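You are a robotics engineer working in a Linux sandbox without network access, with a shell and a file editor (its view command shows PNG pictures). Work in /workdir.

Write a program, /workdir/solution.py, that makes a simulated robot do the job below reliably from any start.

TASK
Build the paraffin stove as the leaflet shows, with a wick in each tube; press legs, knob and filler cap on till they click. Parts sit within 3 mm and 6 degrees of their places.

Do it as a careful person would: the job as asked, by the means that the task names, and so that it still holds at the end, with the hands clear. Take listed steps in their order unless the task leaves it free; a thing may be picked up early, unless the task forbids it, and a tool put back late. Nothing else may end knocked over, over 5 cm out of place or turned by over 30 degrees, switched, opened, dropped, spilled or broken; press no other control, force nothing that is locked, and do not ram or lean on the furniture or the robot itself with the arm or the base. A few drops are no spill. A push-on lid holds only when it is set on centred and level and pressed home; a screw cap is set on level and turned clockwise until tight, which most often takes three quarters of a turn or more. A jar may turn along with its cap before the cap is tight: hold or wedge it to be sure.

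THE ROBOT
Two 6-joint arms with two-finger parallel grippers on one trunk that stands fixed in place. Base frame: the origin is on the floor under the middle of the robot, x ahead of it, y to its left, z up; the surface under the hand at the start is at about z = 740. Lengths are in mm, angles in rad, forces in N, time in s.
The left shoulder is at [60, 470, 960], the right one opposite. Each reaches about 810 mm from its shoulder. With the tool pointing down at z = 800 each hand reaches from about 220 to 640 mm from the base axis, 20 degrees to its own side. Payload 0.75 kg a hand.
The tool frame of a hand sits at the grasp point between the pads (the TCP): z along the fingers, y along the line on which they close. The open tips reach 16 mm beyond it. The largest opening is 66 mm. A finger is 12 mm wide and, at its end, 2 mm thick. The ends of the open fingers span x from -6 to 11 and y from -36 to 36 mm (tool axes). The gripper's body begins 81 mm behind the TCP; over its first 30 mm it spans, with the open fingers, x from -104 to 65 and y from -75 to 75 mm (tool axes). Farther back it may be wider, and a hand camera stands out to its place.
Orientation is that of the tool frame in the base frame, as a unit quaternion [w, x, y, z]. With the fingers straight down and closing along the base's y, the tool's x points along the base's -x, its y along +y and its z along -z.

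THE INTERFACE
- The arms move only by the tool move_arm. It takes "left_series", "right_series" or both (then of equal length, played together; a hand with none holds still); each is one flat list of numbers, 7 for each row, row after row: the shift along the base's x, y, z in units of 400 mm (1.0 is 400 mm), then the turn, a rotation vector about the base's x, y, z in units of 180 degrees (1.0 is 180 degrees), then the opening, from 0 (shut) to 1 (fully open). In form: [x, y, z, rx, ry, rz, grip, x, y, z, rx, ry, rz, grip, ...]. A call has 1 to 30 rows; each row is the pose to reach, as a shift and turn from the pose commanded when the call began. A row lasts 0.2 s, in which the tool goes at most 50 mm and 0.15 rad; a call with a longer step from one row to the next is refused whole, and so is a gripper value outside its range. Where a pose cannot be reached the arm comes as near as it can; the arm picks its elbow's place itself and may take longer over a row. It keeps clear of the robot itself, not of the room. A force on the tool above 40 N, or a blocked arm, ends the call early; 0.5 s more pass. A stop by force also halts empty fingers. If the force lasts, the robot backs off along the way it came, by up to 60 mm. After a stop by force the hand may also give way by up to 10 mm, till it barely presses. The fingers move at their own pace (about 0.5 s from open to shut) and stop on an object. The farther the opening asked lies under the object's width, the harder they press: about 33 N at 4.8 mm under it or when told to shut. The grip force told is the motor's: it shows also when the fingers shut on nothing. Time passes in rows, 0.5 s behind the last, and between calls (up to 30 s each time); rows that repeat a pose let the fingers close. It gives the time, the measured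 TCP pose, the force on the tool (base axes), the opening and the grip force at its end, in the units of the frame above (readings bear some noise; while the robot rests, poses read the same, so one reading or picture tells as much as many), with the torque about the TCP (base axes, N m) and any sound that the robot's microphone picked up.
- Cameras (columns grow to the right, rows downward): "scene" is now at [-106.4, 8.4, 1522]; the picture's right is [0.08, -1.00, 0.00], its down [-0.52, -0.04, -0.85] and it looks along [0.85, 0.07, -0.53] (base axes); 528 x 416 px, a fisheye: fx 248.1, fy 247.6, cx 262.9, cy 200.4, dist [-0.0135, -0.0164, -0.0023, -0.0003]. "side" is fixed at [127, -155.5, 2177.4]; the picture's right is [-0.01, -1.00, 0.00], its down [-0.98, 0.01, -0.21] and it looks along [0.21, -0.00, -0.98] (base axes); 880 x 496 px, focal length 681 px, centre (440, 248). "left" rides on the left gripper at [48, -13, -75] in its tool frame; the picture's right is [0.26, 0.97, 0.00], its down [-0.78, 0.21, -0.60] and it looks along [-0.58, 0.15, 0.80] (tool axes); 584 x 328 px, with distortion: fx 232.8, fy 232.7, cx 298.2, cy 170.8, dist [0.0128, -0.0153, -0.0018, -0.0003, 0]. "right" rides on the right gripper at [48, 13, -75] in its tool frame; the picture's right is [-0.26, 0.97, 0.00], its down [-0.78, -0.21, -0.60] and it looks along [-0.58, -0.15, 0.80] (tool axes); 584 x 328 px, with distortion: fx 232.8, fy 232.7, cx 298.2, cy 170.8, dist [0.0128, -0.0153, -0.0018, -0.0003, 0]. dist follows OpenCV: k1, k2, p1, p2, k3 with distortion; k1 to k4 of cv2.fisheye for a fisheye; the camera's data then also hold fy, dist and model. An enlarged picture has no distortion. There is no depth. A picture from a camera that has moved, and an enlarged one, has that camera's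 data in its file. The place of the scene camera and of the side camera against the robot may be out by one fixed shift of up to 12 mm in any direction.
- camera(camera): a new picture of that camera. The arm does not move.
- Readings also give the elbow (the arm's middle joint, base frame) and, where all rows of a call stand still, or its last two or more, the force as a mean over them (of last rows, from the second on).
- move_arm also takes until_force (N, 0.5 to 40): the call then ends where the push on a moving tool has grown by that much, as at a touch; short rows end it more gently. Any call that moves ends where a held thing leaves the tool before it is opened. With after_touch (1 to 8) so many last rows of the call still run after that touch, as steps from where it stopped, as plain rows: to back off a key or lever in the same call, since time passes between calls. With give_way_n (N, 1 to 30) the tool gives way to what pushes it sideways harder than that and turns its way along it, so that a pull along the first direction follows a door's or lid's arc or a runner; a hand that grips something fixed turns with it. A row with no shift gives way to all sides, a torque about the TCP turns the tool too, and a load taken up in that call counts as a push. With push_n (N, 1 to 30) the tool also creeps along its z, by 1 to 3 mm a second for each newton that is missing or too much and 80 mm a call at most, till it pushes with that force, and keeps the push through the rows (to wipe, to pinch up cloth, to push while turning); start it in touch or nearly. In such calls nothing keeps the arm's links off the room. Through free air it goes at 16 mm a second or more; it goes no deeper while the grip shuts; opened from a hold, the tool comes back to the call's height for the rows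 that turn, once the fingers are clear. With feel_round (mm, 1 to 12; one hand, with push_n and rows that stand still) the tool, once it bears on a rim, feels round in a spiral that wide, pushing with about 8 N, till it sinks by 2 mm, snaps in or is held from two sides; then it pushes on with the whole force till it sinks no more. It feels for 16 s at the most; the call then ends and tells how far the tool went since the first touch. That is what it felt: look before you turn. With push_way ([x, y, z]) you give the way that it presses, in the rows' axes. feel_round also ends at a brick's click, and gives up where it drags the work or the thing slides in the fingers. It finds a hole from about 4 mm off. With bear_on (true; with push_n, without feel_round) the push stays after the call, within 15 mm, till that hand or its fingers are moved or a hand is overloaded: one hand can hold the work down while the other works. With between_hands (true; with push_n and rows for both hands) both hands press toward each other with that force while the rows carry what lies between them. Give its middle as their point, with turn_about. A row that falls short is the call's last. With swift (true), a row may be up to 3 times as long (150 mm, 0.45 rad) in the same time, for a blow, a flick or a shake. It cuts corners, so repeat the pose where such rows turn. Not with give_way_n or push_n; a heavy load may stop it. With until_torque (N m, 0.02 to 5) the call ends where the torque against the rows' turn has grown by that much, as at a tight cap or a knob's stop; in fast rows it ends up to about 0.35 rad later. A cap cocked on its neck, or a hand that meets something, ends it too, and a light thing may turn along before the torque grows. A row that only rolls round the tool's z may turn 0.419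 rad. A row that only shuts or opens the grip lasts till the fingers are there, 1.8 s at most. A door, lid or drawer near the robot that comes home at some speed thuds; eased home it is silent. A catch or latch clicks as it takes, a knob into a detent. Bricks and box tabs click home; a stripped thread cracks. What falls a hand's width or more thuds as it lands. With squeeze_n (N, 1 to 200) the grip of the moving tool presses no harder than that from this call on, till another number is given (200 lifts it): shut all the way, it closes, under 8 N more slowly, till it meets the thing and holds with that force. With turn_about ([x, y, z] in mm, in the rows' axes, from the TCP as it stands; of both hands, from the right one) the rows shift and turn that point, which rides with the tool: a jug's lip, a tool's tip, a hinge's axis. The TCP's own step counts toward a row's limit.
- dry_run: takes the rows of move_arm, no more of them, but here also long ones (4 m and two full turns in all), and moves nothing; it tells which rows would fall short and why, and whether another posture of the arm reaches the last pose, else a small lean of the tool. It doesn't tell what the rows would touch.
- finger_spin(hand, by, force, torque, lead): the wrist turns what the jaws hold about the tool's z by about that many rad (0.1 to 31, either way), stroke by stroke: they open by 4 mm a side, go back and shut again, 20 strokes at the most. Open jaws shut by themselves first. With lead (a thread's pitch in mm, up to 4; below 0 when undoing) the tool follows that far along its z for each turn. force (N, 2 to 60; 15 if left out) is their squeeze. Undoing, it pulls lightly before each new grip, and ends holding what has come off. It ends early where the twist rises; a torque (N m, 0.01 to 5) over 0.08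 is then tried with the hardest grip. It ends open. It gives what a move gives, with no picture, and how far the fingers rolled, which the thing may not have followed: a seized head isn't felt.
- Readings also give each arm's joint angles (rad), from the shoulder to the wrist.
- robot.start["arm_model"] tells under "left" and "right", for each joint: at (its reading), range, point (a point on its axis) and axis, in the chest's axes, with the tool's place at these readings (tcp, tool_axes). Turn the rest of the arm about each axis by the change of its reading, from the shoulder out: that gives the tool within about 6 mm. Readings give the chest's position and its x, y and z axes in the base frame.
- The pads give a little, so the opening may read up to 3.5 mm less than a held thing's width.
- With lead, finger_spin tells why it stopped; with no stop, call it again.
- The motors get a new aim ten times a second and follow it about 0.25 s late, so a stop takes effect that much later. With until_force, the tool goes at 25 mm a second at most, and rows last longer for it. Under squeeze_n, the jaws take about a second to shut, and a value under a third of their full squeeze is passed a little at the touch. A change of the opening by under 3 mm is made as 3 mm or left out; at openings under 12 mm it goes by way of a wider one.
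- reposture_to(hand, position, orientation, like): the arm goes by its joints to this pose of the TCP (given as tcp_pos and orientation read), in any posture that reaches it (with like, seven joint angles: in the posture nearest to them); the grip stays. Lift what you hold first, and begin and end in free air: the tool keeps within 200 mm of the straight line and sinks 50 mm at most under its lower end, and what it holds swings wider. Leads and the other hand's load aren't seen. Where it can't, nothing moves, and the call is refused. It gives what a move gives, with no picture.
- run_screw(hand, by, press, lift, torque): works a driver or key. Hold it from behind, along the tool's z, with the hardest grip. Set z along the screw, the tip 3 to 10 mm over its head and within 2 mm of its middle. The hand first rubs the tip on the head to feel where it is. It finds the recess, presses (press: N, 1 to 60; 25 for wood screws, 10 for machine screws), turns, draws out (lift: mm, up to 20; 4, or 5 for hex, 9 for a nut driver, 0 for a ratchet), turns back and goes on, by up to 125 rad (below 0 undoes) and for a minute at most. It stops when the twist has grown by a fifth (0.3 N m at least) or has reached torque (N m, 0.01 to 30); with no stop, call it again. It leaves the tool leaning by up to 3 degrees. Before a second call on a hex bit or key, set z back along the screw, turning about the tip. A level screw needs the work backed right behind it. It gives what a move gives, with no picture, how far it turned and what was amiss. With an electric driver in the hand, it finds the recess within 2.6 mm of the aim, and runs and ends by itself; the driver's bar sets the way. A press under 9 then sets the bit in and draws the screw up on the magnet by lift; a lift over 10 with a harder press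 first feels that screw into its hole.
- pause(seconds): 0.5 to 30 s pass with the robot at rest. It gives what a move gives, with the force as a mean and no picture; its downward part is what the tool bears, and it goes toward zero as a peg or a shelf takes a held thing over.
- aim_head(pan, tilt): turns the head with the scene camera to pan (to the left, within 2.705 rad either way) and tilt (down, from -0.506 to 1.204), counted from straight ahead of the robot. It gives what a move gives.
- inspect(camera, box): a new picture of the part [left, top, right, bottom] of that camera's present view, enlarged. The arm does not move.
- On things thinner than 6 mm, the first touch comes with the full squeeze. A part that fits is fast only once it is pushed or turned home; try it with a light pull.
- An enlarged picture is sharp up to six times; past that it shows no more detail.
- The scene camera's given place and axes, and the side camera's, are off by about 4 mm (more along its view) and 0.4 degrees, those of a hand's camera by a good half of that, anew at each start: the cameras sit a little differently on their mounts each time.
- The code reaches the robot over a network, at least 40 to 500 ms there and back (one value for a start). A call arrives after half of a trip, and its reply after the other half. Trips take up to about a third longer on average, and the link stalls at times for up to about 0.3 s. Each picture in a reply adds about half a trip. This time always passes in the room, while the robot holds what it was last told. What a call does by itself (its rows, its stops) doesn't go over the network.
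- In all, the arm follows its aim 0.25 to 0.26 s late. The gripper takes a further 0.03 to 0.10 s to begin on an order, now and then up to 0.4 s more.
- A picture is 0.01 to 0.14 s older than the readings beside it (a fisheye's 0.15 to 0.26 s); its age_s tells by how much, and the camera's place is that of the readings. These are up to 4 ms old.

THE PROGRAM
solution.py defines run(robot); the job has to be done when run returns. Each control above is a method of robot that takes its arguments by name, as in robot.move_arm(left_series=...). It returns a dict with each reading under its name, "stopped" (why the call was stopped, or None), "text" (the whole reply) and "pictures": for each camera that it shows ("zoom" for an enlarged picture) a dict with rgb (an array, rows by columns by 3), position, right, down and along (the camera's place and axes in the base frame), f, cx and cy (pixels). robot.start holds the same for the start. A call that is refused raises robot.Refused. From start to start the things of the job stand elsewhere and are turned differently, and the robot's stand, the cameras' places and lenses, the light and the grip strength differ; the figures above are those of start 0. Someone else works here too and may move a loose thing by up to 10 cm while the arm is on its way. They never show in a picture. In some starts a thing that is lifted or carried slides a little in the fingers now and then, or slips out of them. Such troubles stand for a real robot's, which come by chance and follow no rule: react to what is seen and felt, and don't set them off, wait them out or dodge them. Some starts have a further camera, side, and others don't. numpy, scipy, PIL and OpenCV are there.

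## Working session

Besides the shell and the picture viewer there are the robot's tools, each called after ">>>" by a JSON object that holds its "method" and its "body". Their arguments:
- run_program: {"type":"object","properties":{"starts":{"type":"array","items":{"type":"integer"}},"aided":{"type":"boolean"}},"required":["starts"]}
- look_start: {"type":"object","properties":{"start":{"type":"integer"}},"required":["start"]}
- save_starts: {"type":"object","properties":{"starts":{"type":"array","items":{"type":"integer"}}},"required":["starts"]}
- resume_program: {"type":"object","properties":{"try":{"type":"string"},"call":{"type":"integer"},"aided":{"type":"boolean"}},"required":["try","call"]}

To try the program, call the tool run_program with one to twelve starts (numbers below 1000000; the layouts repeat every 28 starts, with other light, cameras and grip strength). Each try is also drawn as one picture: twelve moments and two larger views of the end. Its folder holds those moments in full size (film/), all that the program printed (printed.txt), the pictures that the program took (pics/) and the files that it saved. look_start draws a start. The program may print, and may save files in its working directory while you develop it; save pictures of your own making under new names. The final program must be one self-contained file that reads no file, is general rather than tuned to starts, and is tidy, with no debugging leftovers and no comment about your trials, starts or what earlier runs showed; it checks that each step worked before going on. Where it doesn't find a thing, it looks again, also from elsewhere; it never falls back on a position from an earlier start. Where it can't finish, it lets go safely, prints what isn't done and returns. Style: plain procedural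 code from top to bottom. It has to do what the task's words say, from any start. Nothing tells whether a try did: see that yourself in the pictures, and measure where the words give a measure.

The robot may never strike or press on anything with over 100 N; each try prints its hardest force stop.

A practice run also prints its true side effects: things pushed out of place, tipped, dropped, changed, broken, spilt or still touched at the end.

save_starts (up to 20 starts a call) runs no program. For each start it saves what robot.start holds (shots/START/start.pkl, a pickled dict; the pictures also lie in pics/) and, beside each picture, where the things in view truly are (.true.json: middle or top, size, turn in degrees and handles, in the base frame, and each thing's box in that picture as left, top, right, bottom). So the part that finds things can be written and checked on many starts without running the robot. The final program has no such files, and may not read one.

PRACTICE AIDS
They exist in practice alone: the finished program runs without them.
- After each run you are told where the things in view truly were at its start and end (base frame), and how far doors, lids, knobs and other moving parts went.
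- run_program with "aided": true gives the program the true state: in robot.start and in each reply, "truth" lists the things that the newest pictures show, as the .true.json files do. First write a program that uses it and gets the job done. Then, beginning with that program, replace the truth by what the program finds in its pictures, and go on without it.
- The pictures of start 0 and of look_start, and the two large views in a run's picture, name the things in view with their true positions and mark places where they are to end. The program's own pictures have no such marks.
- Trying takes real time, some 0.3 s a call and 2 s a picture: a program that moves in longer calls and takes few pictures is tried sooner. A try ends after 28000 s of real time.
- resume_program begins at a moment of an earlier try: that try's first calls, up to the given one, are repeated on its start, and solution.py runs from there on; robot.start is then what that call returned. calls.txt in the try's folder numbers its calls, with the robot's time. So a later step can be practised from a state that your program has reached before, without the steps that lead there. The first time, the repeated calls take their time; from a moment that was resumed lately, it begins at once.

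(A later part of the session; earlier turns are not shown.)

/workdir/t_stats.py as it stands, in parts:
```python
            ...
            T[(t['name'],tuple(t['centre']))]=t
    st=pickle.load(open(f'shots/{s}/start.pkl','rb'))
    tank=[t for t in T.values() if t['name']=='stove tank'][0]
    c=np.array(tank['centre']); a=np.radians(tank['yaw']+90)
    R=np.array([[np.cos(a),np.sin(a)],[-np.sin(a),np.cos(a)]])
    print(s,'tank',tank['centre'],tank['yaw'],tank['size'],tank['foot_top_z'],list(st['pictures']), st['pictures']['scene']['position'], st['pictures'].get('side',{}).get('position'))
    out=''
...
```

View /workdir/pics/a.png

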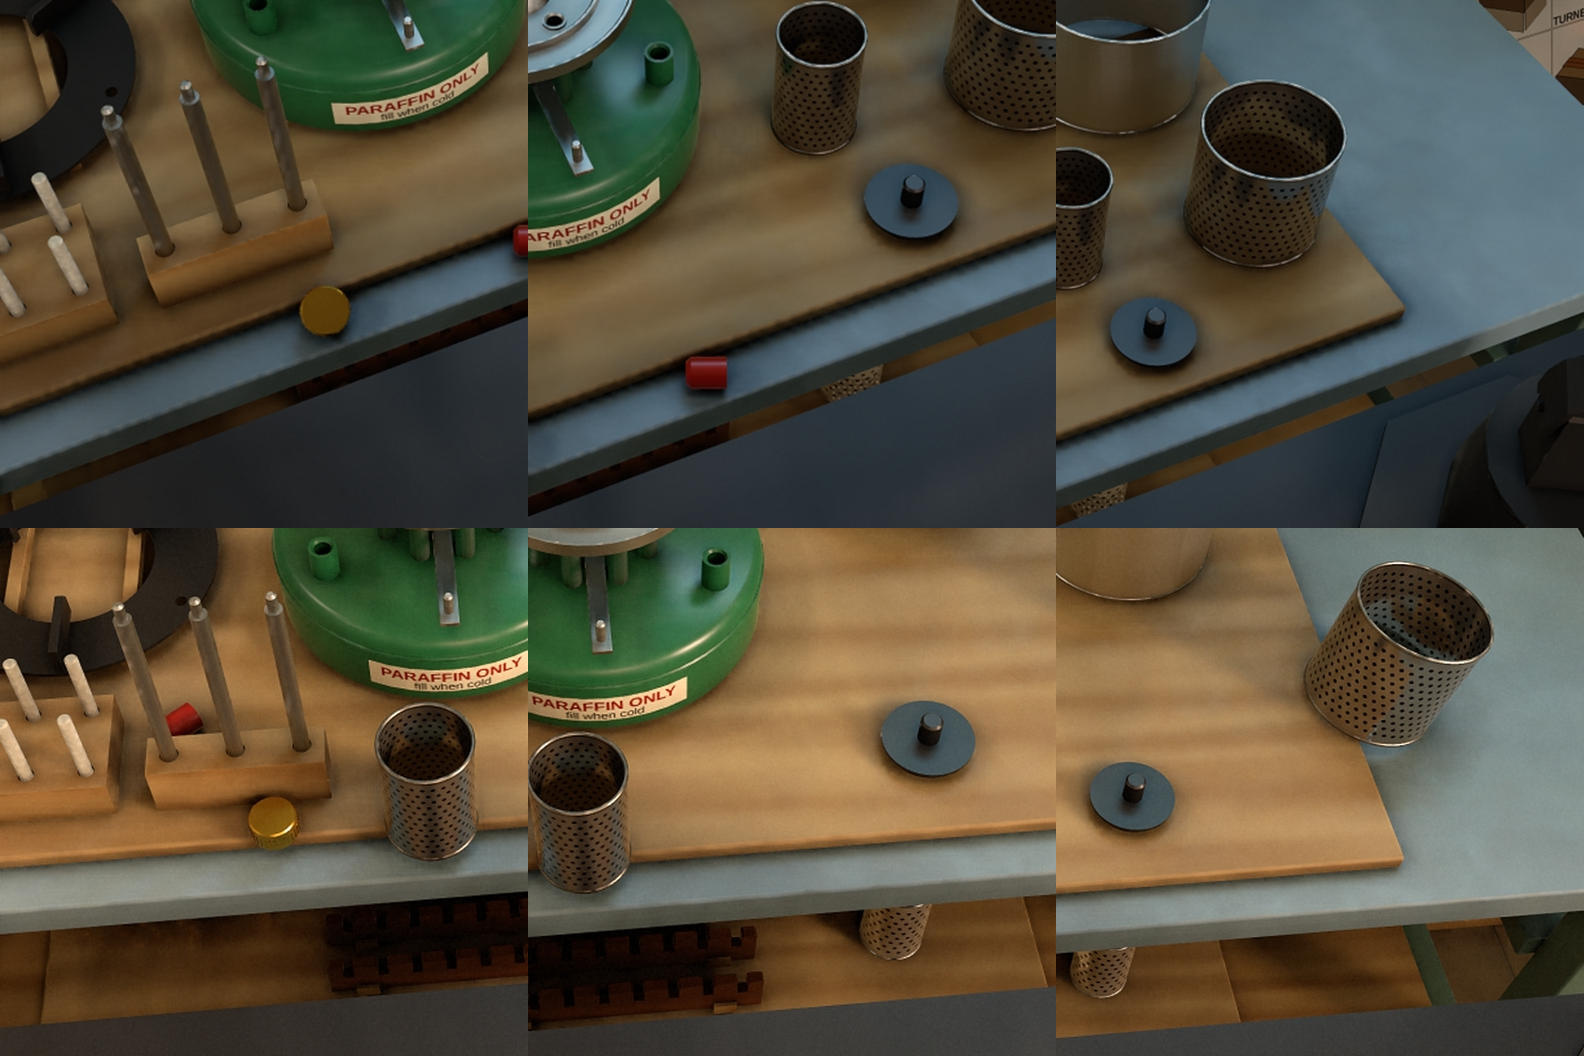

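```bash
cd /workdir; cat > cam.py <<'EOF'
import numpy as np, cv2
def proj(p, X):
    d = np.asarray(X, float) - p['position']
    x, y, z = d @ p['right'], d @ p['down'], d @ p['along']
    m = p.get('model'); fy = p.get('fy', p['f'])
    if m == 'fisheye':
        r = np.hypot(x, y) + 1e-9; th = np.arctan2(r, z); k = p['dist']
        td = th * (1 + k[0]*th**2 + k[1]*th**4 + k[2]*th**6 + k[3]*th**8)
        u, v = td * x / r, td * y / r
    else:
        u, v = x / z, y / z
        if m == 'radial':
            k1,k2,p1,p2,k3 = p['dist']; r2 = u*u+v*v; g = 1+k1*r2+k2*r2*r2+k3*r2**3
            u, v = u*g+2*p1*u*v+p2*(r2+2*u*u), v*g+p1*(r2+2*v*v)+2*p2*u*v
    return np.stack([p['cx'] + p['f'] * u, p['cy'] + fy * v], -1)
def ortho(p, x0, x1, y0, y1, z, s=1.0):
    xs = np.arange(x1, x0, -1/s); ys = np.arange(y1, y0, -1/s)
    X = np.stack(np.broadcast_arrays(xs[:,None], ys[None,:], z), -1)
    uv = proj(p, X).astype(np.float32)
    return cv2.remap(p['rgb'], uv[...,0], uv[...,1], cv2.INTER_CUBIC)
EOF
cat > t_mont.py <<'EOF'
import json,glob,pickle,numpy as np,cv2
from cam import *
ims=[]
for s in range(28):
    st=pickle.load(open(f'shots/{s}/start.pkl','rb'))
    c=[t for t in json.load(open(f'shots/{s}/pics/000_scene.true.json'))['things'] if t['name']=='stove tank'][0]['centre']
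    a=ortho(st['pictures']['side'],c[0]-270,c[0]-100,c[1]-280,c[1]+230,755,1)[:,:,::-1].copy()
    a=cv2.convertScaleAbs(a,alpha=110/a.mean())
    cv2.putText(a,str(s),(5,20),0,0.7,(0,255,255),2)
    ims.append(a)
ims+=[ims[0]*0]*2
cv2.imwrite(f'pics/m0.png',np.vstack([np.hstack(ims[i*3:i*3+3]) for i in range(10)]))
EOF
python3 t_mont.py
```

```text
(no output)
```

View /workdir/pics/m0.png

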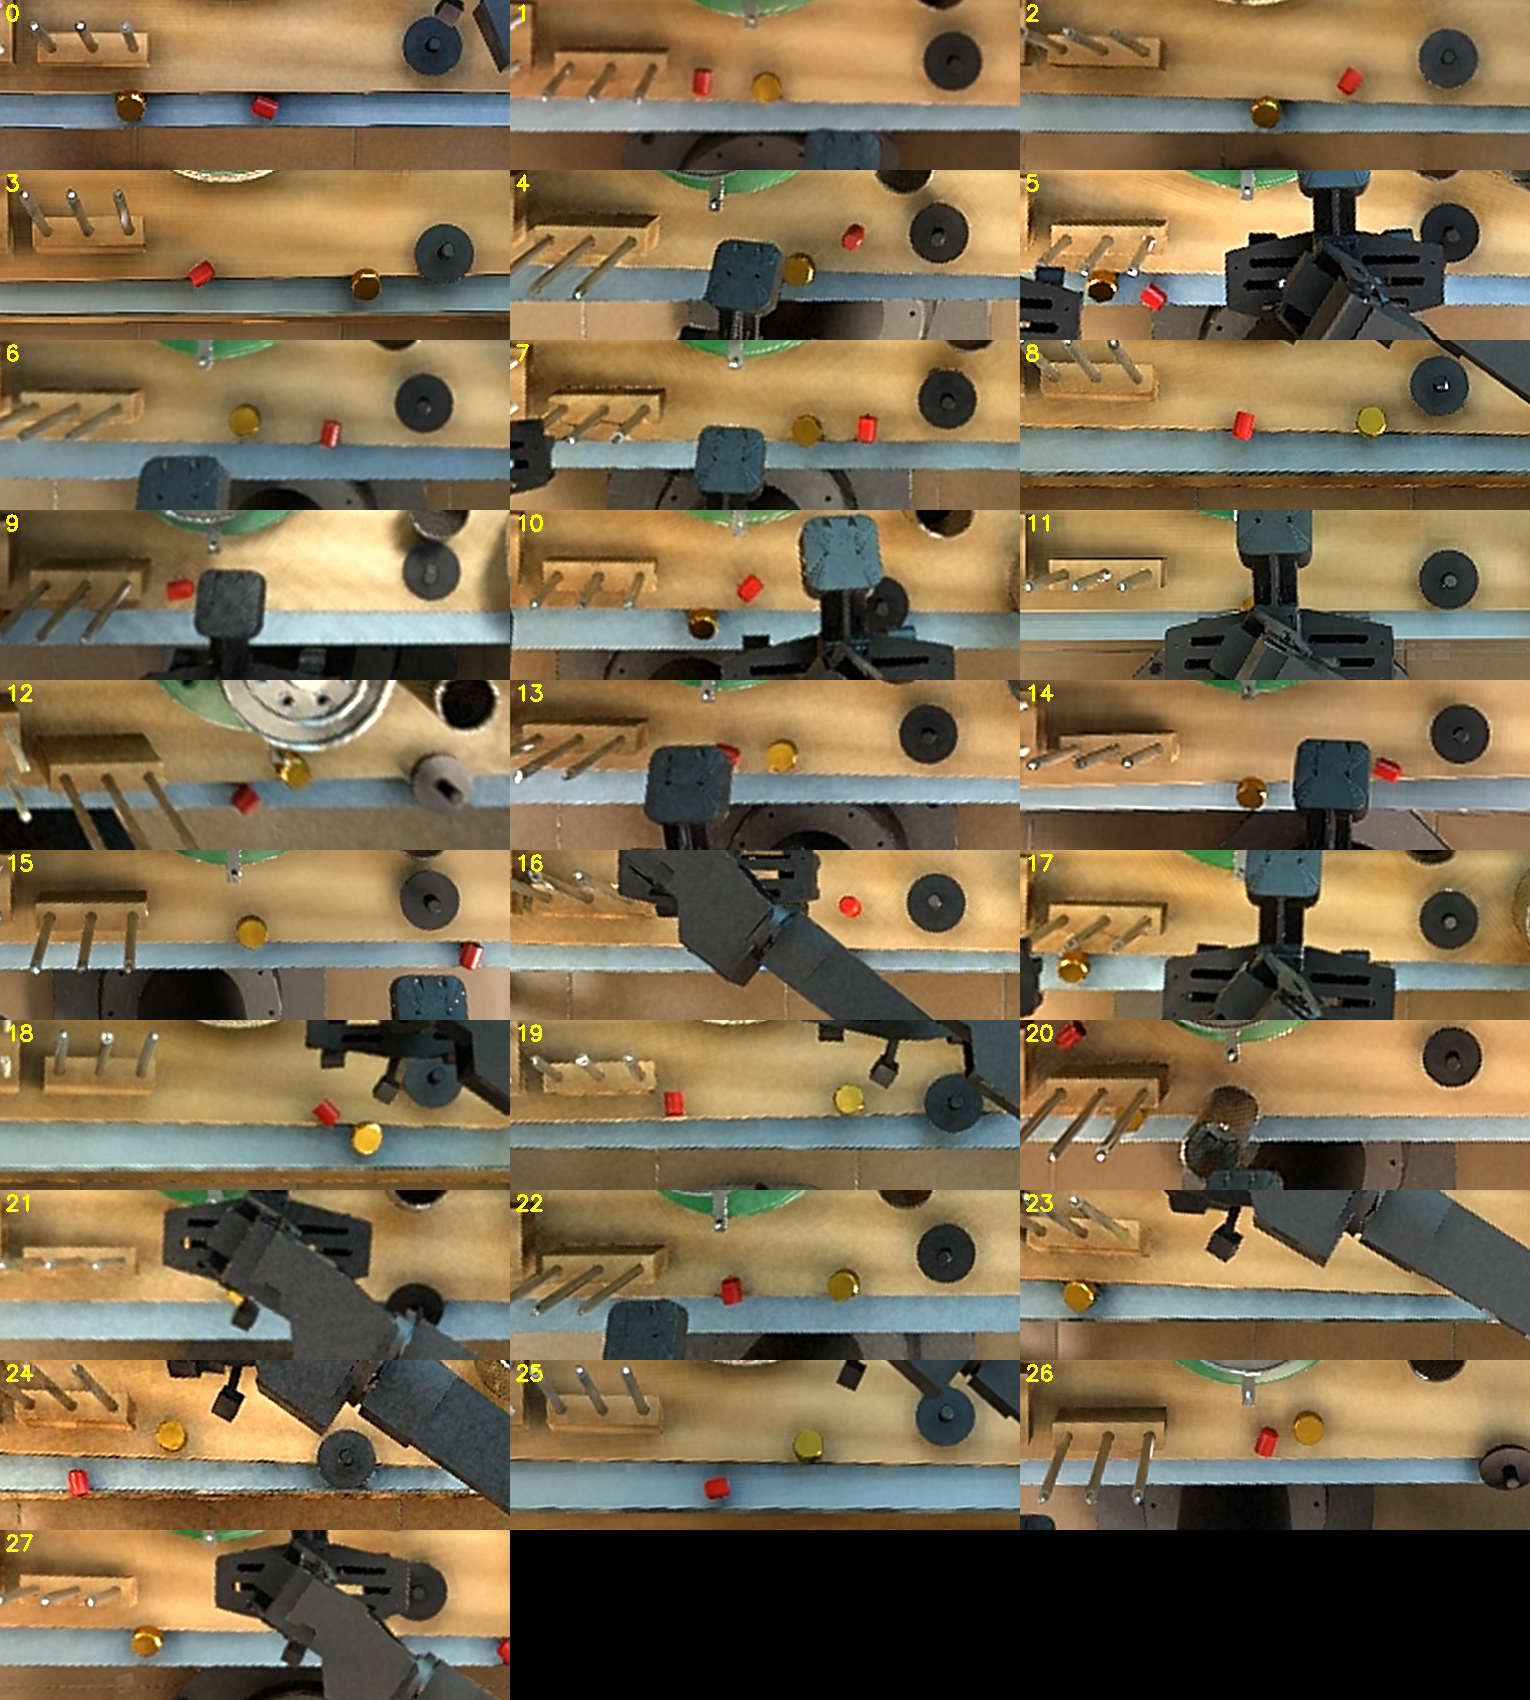

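```bash
cd /workdir; mkdir -p dev; cat > dev/exp0.py <<'EOF'
import numpy as np, cv2, pickle
from scipy.spatial.transform import Rotation as Rot
np.set_printoptions(precision=2, suppress=True, linewidth=200)
S = {}
LOG = []
def call(name, **kw):
    r = getattr(S['robot'], name)(**kw)
    if 'left_tcp_pos' in r: S['r'] = r
    LOG.append((name, kw, {k: v for k, v in r.items() if k != 'pictures'}, {c: {k: v for k, v in p.items() if k != 'rgb'} for c, p in r.get('pictures', {}).items()}, {h: (S['cmd'][h][0].copy(), S['cmd'][h][1].copy()) for h in S['cmd']}))
    return r
def pose(h):
    r = S['r']; q = r[h + '_orientation']
    return np.array(r[h + '_tcp_pos']), Rot.from_quat([q[1], q[2], q[3], q[0]]).as_matrix()
DOWN = np.diag([-1., 1, -1])
def rot(v): return Rot.from_rotvec(np.radians(v)).as_matrix()
def begin(robot):
    S['robot'] = robot; S['r'] = robot.start
    S['cmd'] = {h: pose(h) for h in ('left', 'right')}
    S['grip'] = {h: robot.start[h + '_grip_width'] / 66 for h in ('left', 'right')}
def move(h, p=None, R=None, grip=None, step=35, n=None, hold=0, **kw):
    p0, R0 = S['cmd'][h]
    p = p0 if p is None else np.array(p, float); R = R0 if R is None else R
    if grip is not None: S['grip'][h] = grip
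    rv = Rot.from_matrix(R @ R0.T).as_rotvec()
    n = n or int(max(1, np.ceil(np.linalg.norm(p - p0) / step), np.ceil(np.linalg.norm(rv) / 0.13)))
    rows = [list((p - p0) * min(1, (i + 1) / n) / 400) + list(rv * min(1, (i + 1) / n) / np.pi) + [min(1, S['grip'][h])] for i in range(n + hold)]
    S['cmd'][h] = (p, R)
    return call('move_arm', **{h + '_series': [float(v) for r in rows for v in r]}, **kw)
def show(h, tag=''):
    p, R = pose(h); pc, Rc = S['cmd'][h]
    print(tag, 'p', p, 'err', p - pc, 'rot', np.degrees(Rot.from_matrix(R @ Rc.T).as_rotvec()), 'F', S['r'][h + '_wrist_force'], 'w', S['r'][h + '_grip_width'], S['r']['stopped'] or '')
def snap(c, name, box=None):
    r = call('camera', camera=c) if box is None else call('inspect', camera=c, box=[int(b) for b in box])
    p = list(r['pictures'].values())[0]
    pickle.dump((p, LOG[-1][2], {k: v for k, v in S['r'].items() if k != 'pictures'}), open(name + '.pkl', 'wb'))
    return p
def end():
    pickle.dump(LOG, open('log.pkl', 'wb'))
EOF
cat dev/exp0.py - > solution.py <<'EOF'
def run(robot):
    begin(robot)
    move('right', [330, -560, 1080], DOWN)
    T = np.array([480., -171, 887])
    move('left', [400, -60, 1050], DOWN); show('left')
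    move('left', T + [-10, 0, 90], DOWN); show('left')
    p = snap('left', 'a0'); print(LOG[-1][2])
    snap('left', 'a0z', [200, 60, 400, 172])
    for ax in range(3):
        for sgn in (1, -1):
            for i in range(8):
                d = np.zeros(3); d[ax] = sgn * 2
                move('left', S['cmd']['left'][0] + d); show('left', f'{ax} {sgn}')
    call('pause', seconds=2); show('left', 'pause')
    move('left', T + [-10, 0, 50], DOWN); show('left'); snap('left', 'a1')
    move('left', T + [-130, 0, 60], DOWN); show('left'); snap('left', 'a2'); snap('left', 'a2z', [200, 60, 400, 172])
    move('left', [310, -175, 850], DOWN); show('left'); snap('left', 'a3'); 
    move('left', [270, -175, 800], DOWN); show('left'); snap('left', 'a4'); print([t['name'] for t in LOG[-1][2]['truth']]); print(LOG[-1][2]['truth'][-2:])
    snap('left', 'a4z', [200, 60, 400, 172]); print([t['name'] for t in LOG[-1][2]['truth']])
    move('left', [270, -175, 1000], DOWN)
    end()
EOF
```

```text
(no output)
```

>>> {"method": "run_program", "body": {"starts": [0], "aided": true}}

```text
start 0: the program ran to its end; ended at 59 s after 65 calls; force stops 0; side effects: none; picture: runs/006_start0/film.png
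truly, at the start (base frame, mm): stove tank middle [482.0, -171.0, 819.0], turned -90.0 degrees; glass fibre wick middle [320.0, 164.0, 793.0], turned -90.0 degrees; glass fibre wick middle [320.0, 128.0, 793.0], turned -90.0 degrees; glass fibre wick middle [320.0, 92.0, 793.0], turned -90.0 degrees; glass fibre wick middle [320.0, 56.0, 793.0], turned -90.0 degrees; glass fibre wick middle [365.0, 164.0, 793.0], turned -90.0 degrees; glass fibre wick middle [365.0, 128.0, 793.0], turned -90.0 degrees; glass fibre wick middle [365.0, 92.0, 793.0], turned -90.0 degrees; glass fibre wick middle [365.0, 56.0, 793.0], turned -90.0 degrees; inner sleeve middle [415.0, -346.0, 794.0], turned -90.0 degrees; outer sleeve middle [398.0, -492.0, 797.0], turned 93.0 degrees; wind shield middle [579.0, -466.0, 798.0], turned 98.0 degrees; flame spreader middle [325.0, -371.0, 766.0], turned -90.0 degrees; pot stand middle [510.0, 84.0, 775.0], turned -90.0 degrees; stove leg middle [320.0, 4.0, 840.0], turned -90.0 degrees; stove leg middle [320.0, -36.0, 840.0], turned -90.0 degrees
truly, at the end (base frame, mm): stove tank middle [482.0, -171.0, 819.0], turned -90.0 degrees; glass fibre wick middle [320.0, 164.0, 793.0], turned -90.0 degrees; glass fibre wick middle [320.0, 128.0, 793.0], turned -90.0 degrees; glass fibre wick middle [320.0, 92.0, 793.0], turned -90.0 degrees; glass fibre wick middle [320.0, 56.0, 793.0], turned -90.0 degrees; glass fibre wick middle [365.0, 164.0, 793.0], turned -90.0 degrees; glass fibre wick middle [365.0, 128.0, 793.0], turned -90.0 degrees; glass fibre wick middle [365.0, 92.0, 793.0], turned -90.0 degrees; glass fibre wick middle [365.0, 56.0, 793.0], turned -90.0 degrees; inner sleeve middle [415.0, -346.0, 794.0], turned -90.0 degrees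; outer sleeve middle [398.0, -492.0, 797.0], turned 93.0 degrees; wind shield middle [579.0, -466.0, 798.0], turned 98.0 degrees; flame spreader middle [325.0, -371.0, 766.0], turned -90.0 degrees; pot stand middle [510.0, 84.0, 775.0], turned -90.0 degrees; stove leg middle [320.0, 4.0, 840.0], turned -90.0 degrees; stove leg middle [320.0, -36.0, 840.0], turned -90.0 degrees
7  189.7   35. ] rot [ 0.11  0.   -0.23] F [-9.5, 14.5, -5.3] w 65.9 
2 1 p [ 363.    19.3 1025.9] err [-107.   190.3   34.9] rot [ 0.11 -0.11 -0.23] F [-9.3, 13.9, -5.2] w 65.9 
2 1 p [ 362.5   19.9 1027.1] err [-107.5  190.9   34.1] rot [ 0.23  0.   -0.23] F [-6.8, 9.8, -4.3] w 65.9 
2 -1 p [ 362.7   19.6 1027.1] err [-107.3  190.6   36.1] rot [ 0.11  0.   -0.23] F [-3.7, 4.8, 0.0] w 65.9 
2 -1 p [ 363.8   17.5 1016.1] err [-106.2  188.5   27.1] rot [ 0.69  0.34 -0.23] F [5.9, -9.6, 3.9] w 65.9 
2 -1 p [ 364.3   16.9 1003.8] err [-105.7  187.9   16.8] rot [ 1.6   1.03 -0.11] F [11.9, -18.3, 4.4] w 65.9 
2 -1 p [ 364.3   16.9 1002. ] err [-105.7  187.9   17. ] rot [ 1.6   1.03 -0.11] F [14.4, -21.0, 5.6] w 65.9 
2 -1 p [364.3  16.9 999.9] err [-105.7  187.9   16.9] rot [ 1.6   1.03 -0.11] F [14.2, -21.9, 5.9] w 65.9 
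2 -1 p [364.3  17.  998.1] err [-105.7  188.    17.1] rot [ 1.6   1.03 -0.11] F [15.1, -22.0, 7.3] w 65.9 
2 -1 p [364.4  16.9 995.5] err [-105.6  187.9   16.5] rot [ 1.6   1.03 -0.11] F [15.1, -22.5, 5.5] w 65.9 
2 -1 p [363.9  17.4 993.8] err [-106.1  188.4   16.8] rot [ 1.6   1.03 -0.11] F [16.2, -23.9, 6.8] w 65.9 
pause p [363.8  17.5 993.9] err [-106.2  188.5   16.9] rot [ 1.6   1.03 -0.11] F [13.7, -19.9, 5.1] w 65.9 
 p [362.9  19.1 954.7] err [-107.1  190.1   17.7] rot [ 1.6   1.03 -0.11] F [16.6, -22.3, 4.1] w 65.9 
 p [244.2  17.5 969.6] err [-105.8  188.5   22.6] rot [ 1.38  0.34 -0.11] F [7.5, -18.0, 4.1] w 65.9 
 p [205.3  14.6 892.1] err [-104.7  189.6   42.1] rot [-0.46 -0.46 -0.11] F [1.2, -4.3, 3.7] w 65.9 
 p [173.6  15.1 853. ] err [-96.4 190.1  53. ] rot [-0.57 -0.46 -0.11] F [1.1, -3.4, 4.6] w 65.9 
['stove tank', 'glass fibre wick', 'glass fibre wick', 'glass fibre wick', 'glass fibre wick', 'glass fibre wick', 'glass fibre wick', 'glass fibre wick', 'glass fibre wick', 'inner sleeve', 'outer sleeve', 'wind shield', 'flame spreader', 'pot stand', 'stove leg', 'stove leg']
[{'name': 'stove leg', 'centre': [320.0, 4.0, 840.0], 'size': [10.0, 10.0, 177.0], 'yaw': -90.0, 'tilt': 0, 'foot_top_z': [752.0, 929.0]}, {'name': 'stove leg', 'centre': [320.0, -36.0, 840.0], 'size': [10.0, 10.0, 177.0], 'yaw': -90.0, 'tilt': 0, 'foot_top_z': [752.0, 929.0]}]
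['stove tank', 'glass fibre wick', 'glass fibre wick', 'glass fibre wick', 'glass fibre wick', 'glass fibre wick', 'glass fibre wick', 'glass fibre wick', 'glass fibre wick', 'inner sleeve', 'outer sleeve', 'wind shield', 'flame spreader', 'pot stand', 'stove leg', 'stove leg']
```

```bash
cd /workdir; head -c 2500 runs/006_start0/printed.txt | cut -c1-600; cat dev/exp0.py - > solution.py <<'EOF'
def run(robot):
    begin(robot)
    h = 'right'
    move('left', [330, 400, 1080], DOWN)
    T = np.array([480., -171, 887])
    R = rot([0, 0, 35]) @ rot([0, -30, 0]) @ DOWN
    move(h, [400, -250, 1050], R); show(h)
    move(h, T + [-20, -15, 90], R); show(h)
    p = snap(h, 'a0')
    snap(h, 'a0z', [200, 20, 400, 132])
    for ax in range(3):
        for sgn in (1, -1):
            for i in range(8):
                d = np.zeros(3); d[ax] = sgn * 2
                move(h, S['cmd'][h][0] + d); show(h, f'{ax} {sgn}')
    call('pause', seconds=2); show(h, 'pause')
    move(h, T + [-20, -15, 40], R); show(h); snap(h, 'a1')
    snap(h, 'a1z', [220, 40, 380, 130])
    R2 = rot([0, 0, 35]) @ rot([0, -60, 0]) @ DOWN
    move(h, T + [-20, -15, 70], R2); show(h); snap(h, 'a2')
    move(h, T + [-120, -60, 40], R2); show(h); snap(h, 'a3')
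    move(h, [300, -200, 900], DOWN); show(h); snap(h, 'a4')
    move(h, [270, -190, 810], DOWN); show(h); snap(h, 'a5'); snap(h, 'a5z', [220, 40, 380, 130])
    move(h, [270, -190, 1000], DOWN)
    end()
    print('done')
EOF
```

```text
 p [ 369.2   17.  1015.6] err [-30.8  77.  -34.4] rot [ 0.23  0.   -0.23] F [-5.4, 9.1, -1.8] w 65.9 
 p [ 369.5   16.6 1014.8] err [-100.5  187.6   37.8] rot [ 0.34  0.   -0.23] F [-2.6, 5.8, 0.5] w 65.9 
{'stopped': None, 'text': 'taken', 'taken': '', 'truth': [{'name': 'stove tank', 'centre': [482.0, -171.0, 819.0], 'size': [224.0, 230.0, 135.0], 'yaw': -90.0, 'tilt': 0, 'foot_top_z': [752.0, 887.0]}, {'name': 'glass fibre wick', 'centre': [320.0, 164.0, 793.0], 'size': [8.0, 8.0, 83.0], 'yaw': -90.0, 'tilt': 0, 'foot_top_z': [752.0, 835.0]}, {'name': 'glass fibre wick', 'centre': [320.0, 128.0, 793.0], 'size': [8.0, 8.0, 83.0], 'yaw': -90.0, 'tilt': 0, 'foot_top_z': [752.0, 835.0]}, {'name': 'glass fibre wick', 'centre': [320.0, 92.0, 793.0], 'size': [8.0, 8.0, 83.0], 'yaw': -90.0, 'tilt': 0
```

>>> {"method": "run_program", "body": {"starts": [0]}}

```text
start 0: the program ran to its end; ended at 64 s after 67 calls; force stops 0; side effects: none; picture: runs/007_start0/film.png
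truly, at the start (base frame, mm): stove tank middle [482.0, -171.0, 819.0], turned -90.0 degrees; glass fibre wick middle [320.0, 164.0, 793.0], turned -90.0 degrees; glass fibre wick middle [320.0, 128.0, 793.0], turned -90.0 degrees; glass fibre wick middle [320.0, 92.0, 793.0], turned -90.0 degrees; glass fibre wick middle [320.0, 56.0, 793.0], turned -90.0 degrees; glass fibre wick middle [365.0, 164.0, 793.0], turned -90.0 degrees; glass fibre wick middle [365.0, 128.0, 793.0], turned -90.0 degrees; glass fibre wick middle [365.0, 92.0, 793.0], turned -90.0 degrees; glass fibre wick middle [365.0, 56.0, 793.0], turned -90.0 degrees; inner sleeve middle [415.0, -346.0, 794.0], turned -90.0 degrees; outer sleeve middle [398.0, -492.0, 797.0], turned 93.0 degrees; wind shield middle [579.0, -466.0, 798.0], turned 98.0 degrees; flame spreader middle [325.0, -371.0, 766.0], turned -90.0 degrees; pot stand middle [510.0, 84.0, 775.0], turned -90.0 degrees; stove leg middle [320.0, 4.0, 840.0], turned -90.0 degrees; stove leg middle [320.0, -36.0, 840.0], turned -90.0 degrees
truly, at the end (base frame, mm): stove tank middle [482.0, -171.0, 819.0], turned -90.0 degrees; glass fibre wick middle [320.0, 164.0, 793.0], turned -90.0 degrees; glass fibre wick middle [320.0, 128.0, 793.0], turned -90.0 degrees; glass fibre wick middle [320.0, 92.0, 793.0], turned -90.0 degrees; glass fibre wick middle [320.0, 56.0, 793.0], turned -90.0 degrees; glass fibre wick middle [365.0, 164.0, 793.0], turned -90.0 degrees; glass fibre wick middle [365.0, 128.0, 793.0], turned -90.0 degrees; glass fibre wick middle [365.0, 92.0, 793.0], turned -90.0 degrees; glass fibre wick middle [365.0, 56.0, 793.0], turned -90.0 degrees; inner sleeve middle [415.0, -346.0, 794.0], turned -90.0 degrees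; outer sleeve middle [398.0, -492.0, 797.0], turned 93.0 degrees; wind shield middle [579.0, -466.0, 798.0], turned 98.0 degrees; flame spreader middle [325.0, -371.0, 766.0], turned -90.0 degrees; pot stand middle [510.0, 84.0, 775.0], turned -90.0 degrees; stove leg middle [320.0, 4.0, 840.0], turned -90.0 degrees; stove leg middle [320.0, -36.0, 840.0], turned -90.0 degrees
.15  0.09] F [8.7, 6.1, 2.0] w 65.9 
1 -1 p [ 459.2 -182.6  966.6] err [ -0.8   1.4 -10.4] rot [-0.44  1.32  0.18] F [10.4, 7.6, 1.7] w 65.9 
1 -1 p [ 459.3 -184.9  964.6] err [ -0.7   1.1 -12.4] rot [-0.51  1.53  0.2 ] F [11.2, 8.8, 1.3] w 65.9 
2 1 p [ 459.6 -185.6  964.6] err [ -0.4   0.4 -14.4] rot [-0.51  1.53  0.2 ] F [4.7, 3.8, -4.3] w 65.9 
2 1 p [ 459.5 -185.9  965.5] err [ -0.5   0.1 -15.5] rot [-0.51  1.53  0.2 ] F [5.1, 4.3, -4.7] w 65.9 
2 1 p [ 458.4 -186.7  965.4] err [ -1.6  -0.7 -17.6] rot [-0.73  1.84  0.16] F [0.5, 1.7, -6.5] w 65.9 
2 1 p [ 458.1 -187.1  966.6] err [ -1.9  -1.1 -18.4] rot [-0.76  1.95  0.17] F [-1.2, 0.2, -8.7] w 65.9 
2 1 p [ 458.1 -186.9  968.8] err [ -1.9  -0.9 -18.2] rot [-0.76  1.95  0.17] F [-0.1, -0.4, -7.4] w 65.9 
2 1 p [ 458.  -187.5  970. ] err [ -2.   -1.5 -19. ] rot [-0.87  1.94  0.11] F [-0.4, 0.3, -7.4] w 65.9 
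2 1 p [ 457.9 -187.3  972.4] err [ -2.1  -1.3 -18.6] rot [-0.84  1.95  0.01] F [-0.7, -0.9, -8.4] w 65.9 
2 1 p [ 458.3 -187.   974.4] err [ -1.7  -1.  -18.6] rot [-0.84  1.95  0.01] F [-0.8, -1.2, -7.8] w 65.9 
2 -1 p [ 458.4 -186.9  974.9] err [ -1.6  -0.9 -16.1] rot [-0.83  1.81  0.14] F [3.3, 3.4, -3.3] w 65.9 
2 -1 p [ 459.2 -186.3  975.9] err [ -0.8  -0.3 -13.1] rot [-0.63  1.64  0.04] F [6.9, 4.0, 0.1] w 65.9 
2 -1 p [ 459.7 -185.8  976.3] err [ -0.3   0.2 -10.7] rot [-0.45  1.44  0.08] F [8.7, 5.8, 1.8] w 65.9 
2 -1 p [ 459.9 -185.6  975.9] err [-0.1  0.4 -9.1] rot [-0.38  1.22  0.07] F [9.1, 7.0, 3.7] w 65.9 
2 -1 p [ 460.3 -185.6  975.3] err [ 0.3  0.4 -7.7] rot [-0.17  1.03  0.  ] F [8.5, 5.6, 3.3] w 65.9 
2 -1 p [ 460.5 -185.5  974.9] err [ 0.5  0.5 -6.1] rot [-0.14  0.92 -0.  ] F [7.6, 5.2, 3.4] w 65.9 
2 -1 p [ 460.1 -185.8  973.5] err [ 0.1  0.2 -5.5] rot [-0.    0.85  0.01] F [6.2, 5.7, 3.4] w 65.9 
2 -1 p [ 460.2 -185.7  973. ] err [ 0.2  0.3 -4. ] rot [0.03 0.74 0.01] F [6.1, 4.8, 3.8] w 65.9 
pause p [ 459.9 -186.1  972.4] err [-0.1 -0.1 -4.6] rot [-0.    0.85  0.01] F [5.0, 3.3, 2.8] w 65.9 
 p [ 459.9 -186.   931.1] err [-0.1  0.   4.1] rot [0.57 0.15 0.1 ] F [2.2, 1.8, 5.4] w 65.9 
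 p [ 459.8 -186.2  944.8] err [ -0.2  -0.2 -12.2] rot [-0.87  1.43  0.4 ] F [10.5, 6.1, -3.2] w 65.9 
 p [ 362.  -232.1  922.2] err [ 2.  -1.1 -4.8] rot [-0.57  0.82  0.46] F [8.4, 5.6, -4.5] w 65.9 
 p [ 301.6 -205.1  901.8] err [ 1.6 -5.1  1.8] rot [-0.34 -5.04  1.6 ] F [-6.3, -9.6, -1.4] w 65.9 
 p [ 273.8 -192.3  817.4] err [ 3.8 -2.3  7.4] rot [-0.11 -5.04  1.6 ] F [1.4, 2.7, 3.9] w 65.9 
done
```

```bash
cd /workdir; head -36 runs/007_start0/printed.txt; cat > t_view.py <<'EOF'
import sys,pickle,numpy as np,cv2
d=sys.argv[1]; nc=int(sys.argv[2]); ims=[]
for n in sys.argv[3:]:
    try: im=pickle.load(open(f'{d}/{n}.pkl','rb'))[0]['rgb'][:,:,::-1].copy()
    except FileNotFoundError: im=cv2.imread(f'{d}/{n}')
    cv2.putText(im,n,(5,20),0,0.6,(0,255,255),1); ims.append(im)
H=max(i.shape[0] for i in ims); W=max(i.shape[1] for i in ims)
ims=[cv2.copyMakeBorder(i,0,H-i.shape[0],0,W-i.shape[1],0) for i in ims]
while len(ims)%nc: ims.append(ims[0]*0)
cv2.imwrite('pics/a.png',np.vstack([np.hstack(ims[i:i+nc]) for i in range(0,len(ims),nc)]))
EOF
python3 t_view.py runs/007_start0 3 a0 a0z a1 a1z a2 a3 a4 a5 a5z
```

```text
 p [ 401.2 -250.5 1046.1] err [ 1.2 -0.5 -3.9] rot [-0.2   0.93 -0.28] F [7.3, 4.2, 3.8] w 65.9 
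 p [ 455.4 -189.9  974.6] err [-4.6 -3.9 -2.4] rot [-0.03  0.84  0.12] F [-8.6, -6.9, -1.4] w 65.9 
0 1 p [ 456.9 -188.4  973.9] err [-5.1 -2.4 -3.1] rot [-0.    0.85  0.01] F [-9.9, -6.3, -1.1] w 65.9 
0 1 p [ 459.3 -187.7  974.7] err [-4.7 -1.7 -2.3] rot [0.15 0.63 0.16] F [-9.9, -6.3, -2.9] w 65.9 
0 1 p [ 462.5 -187.8  975.3] err [-3.5 -1.8 -1.7] rot [0.21 0.54 0.05] F [-9.8, -6.4, -3.2] w 65.9 
0 1 p [ 463.5 -187.1  974.5] err [-4.5 -1.1 -2.5] rot [0.21 0.54 0.05] F [-11.5, -6.3, -3.1] w 65.9 
0 1 p [ 466.3 -187.2  974.2] err [-3.7 -1.2 -2.8] rot [0.18 0.53 0.16] F [-11.0, -6.1, -3.0] w 65.9 
0 1 p [ 468.9 -187.5  974.6] err [-3.1 -1.5 -2.4] rot [0.22 0.42 0.15] F [-11.6, -6.7, -4.1] w 65.9 
0 1 p [ 470.2 -187.3  975. ] err [-3.8 -1.3 -2. ] rot [0.25 0.43 0.04] F [-10.9, -6.7, -3.1] w 65.9 
0 1 p [ 472.5 -187.2  974.7] err [-3.5 -1.2 -2.3] rot [0.35 0.46 0.07] F [-10.8, -5.5, -3.0] w 65.9 
0 -1 p [ 472.6 -187.2  974.8] err [-1.4 -1.2 -2.2] rot [0.35 0.46 0.07] F [-3.0, -2.1, -0.4] w 65.9 
0 -1 p [ 472.6 -187.3  974.7] err [ 0.6 -1.3 -2.3] rot [0.35 0.46 0.07] F [4.7, 2.0, 2.6] w 65.9 
0 -1 p [ 471.2 -186.4  973.5] err [ 1.2 -0.4 -3.5] rot [0.21 0.54 0.05] F [6.6, 4.1, 2.6] w 65.9 
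0 -1 p [ 469.2 -186.6  971.5] err [ 1.2 -0.6 -5.5] rot [-0.03  0.84  0.12] F [7.3, 4.3, 2.3] w 65.9 
0 -1 p [ 467.5 -187.1  968.7] err [ 1.5 -1.1 -8.3] rot [-0.24  1.15  0.09] F [9.3, 5.5, 2.5] w 65.9 
0 -1 p [ 465.  -186.7  966.5] err [  1.   -0.7 -10.5] rot [-0.34  1.47  0.11] F [10.3, 6.6, 2.4] w 65.9 
0 -1 p [ 462.6 -186.8  964. ] err [  0.6  -0.8 -13. ] rot [-0.49  1.57  0.06] F [12.5, 7.5, 1.5] w 65.9 
0 -1 p [ 461.3 -186.9  964.5] err [  1.3  -0.9 -12.5] rot [-0.6   1.54  0.03] F [12.9, 7.3, 1.6] w 65.9 
1 1 p [ 460.1 -185.4  964.6] err [  0.1  -1.4 -12.4] rot [-0.6   1.54  0.03] F [8.3, 6.7, 0.1] w 65.9 
1 1 p [ 458.7 -183.7  964.6] err [ -1.3  -1.7 -12.4] rot [-0.6   1.54  0.03] F [3.8, 2.2, -1.8] w 65.9 
1 1 p [ 458.1 -182.6  965. ] err [ -1.9  -2.6 -12. ] rot [-0.56  1.43  0.02] F [1.4, -1.6, -1.5] w 65.9 
1 1 p [ 457.4 -181.5  965.3] err [ -2.6  -3.5 -11.7] rot [-0.49  1.57  0.06] F [-3.3, -4.4, -4.0] w 65.9 
1 1 p [ 457.9 -179.1  967.8] err [-2.1 -3.1 -9.2] rot [-0.22  1.16 -0.02] F [-5.2, -4.4, -3.0] w 65.9 
1 1 p [ 457.5 -177.5  968.8] err [-2.5 -3.5 -8.2] rot [-0.2   1.02  0.11] F [-7.0, -6.9, -3.2] w 65.9 
1 1 p [ 457.5 -174.9  970.9] err [-2.5 -2.9 -6.1] rot [-0.03  0.84  0.12] F [-7.1, -6.1, -4.2] w 65.9 
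1 1 p [ 457.5 -172.7  973. ] err [-2.5 -2.7 -4. ] rot [0.15 0.63 0.16] F [-10.1, -7.9, -3.2] w 65.9 
1 -1 p [ 457.6 -172.4  973.2] err [-2.4 -0.4 -3.8] rot [0.15 0.63 0.16] F [-5.8, -3.6, -2.1] w 65.9 
1 -1 p [ 458.5 -173.4  973.1] err [-1.5  0.6 -3.9] rot [0.15 0.63 0.16] F [-3.1, 0.4, 0.5] w 65.9 
1 -1 p [ 459.6 -175.   973.1] err [-0.4  1.  -3.9] rot [0.15 0.63 0.16] F [3.3, 3.8, 2.0] w 65.9 
1 -1 p [ 459.7 -176.4  972.1] err [-0.3  1.6 -4.9] rot [0.07 0.61 0.03] F [6.3, 5.5, 2.3] w 65.9 
1 -1 p [ 459.4 -178.9  969.4] err [-0.6  1.1 -7.6] rot [-0.17  1.03  0.  ] F [8.3, 6.3, 1.9] w 65.9 
1 -1 p [ 459.5 -180.9  968. ] err [-0.5  1.1 -9. ] rot [-0.24  1.15  0.09] F [8.7, 6.1, 2.0] w 65.9 
1 -1 p [ 459.2 -182.6  966.6] err [ -0.8   1.4 -10.4] rot [-0.44  1.32  0.18] F [10.4, 7.6, 1.7] w 65.9 
1 -1 p [ 459.3 -184.9  964.6] err [ -0.7   1.1 -12.4] rot [-0.51  1.53  0.2 ] F [11.2, 8.8, 1.3] w 65.9 
2 1 p [ 459.6 -185.6  964.6] err [ -0.4   0.4 -14.4] rot [-0.51  1.53  0.2 ] F [4.7, 3.8, -4.3] w 65.9 
2 1 p [ 459.5 -185.9  965.5] err [ -0.5   0.1 -15.5] rot [-0.51  1.53  0.2 ] F [5.1, 4.3, -4.7] w 65.9 
```

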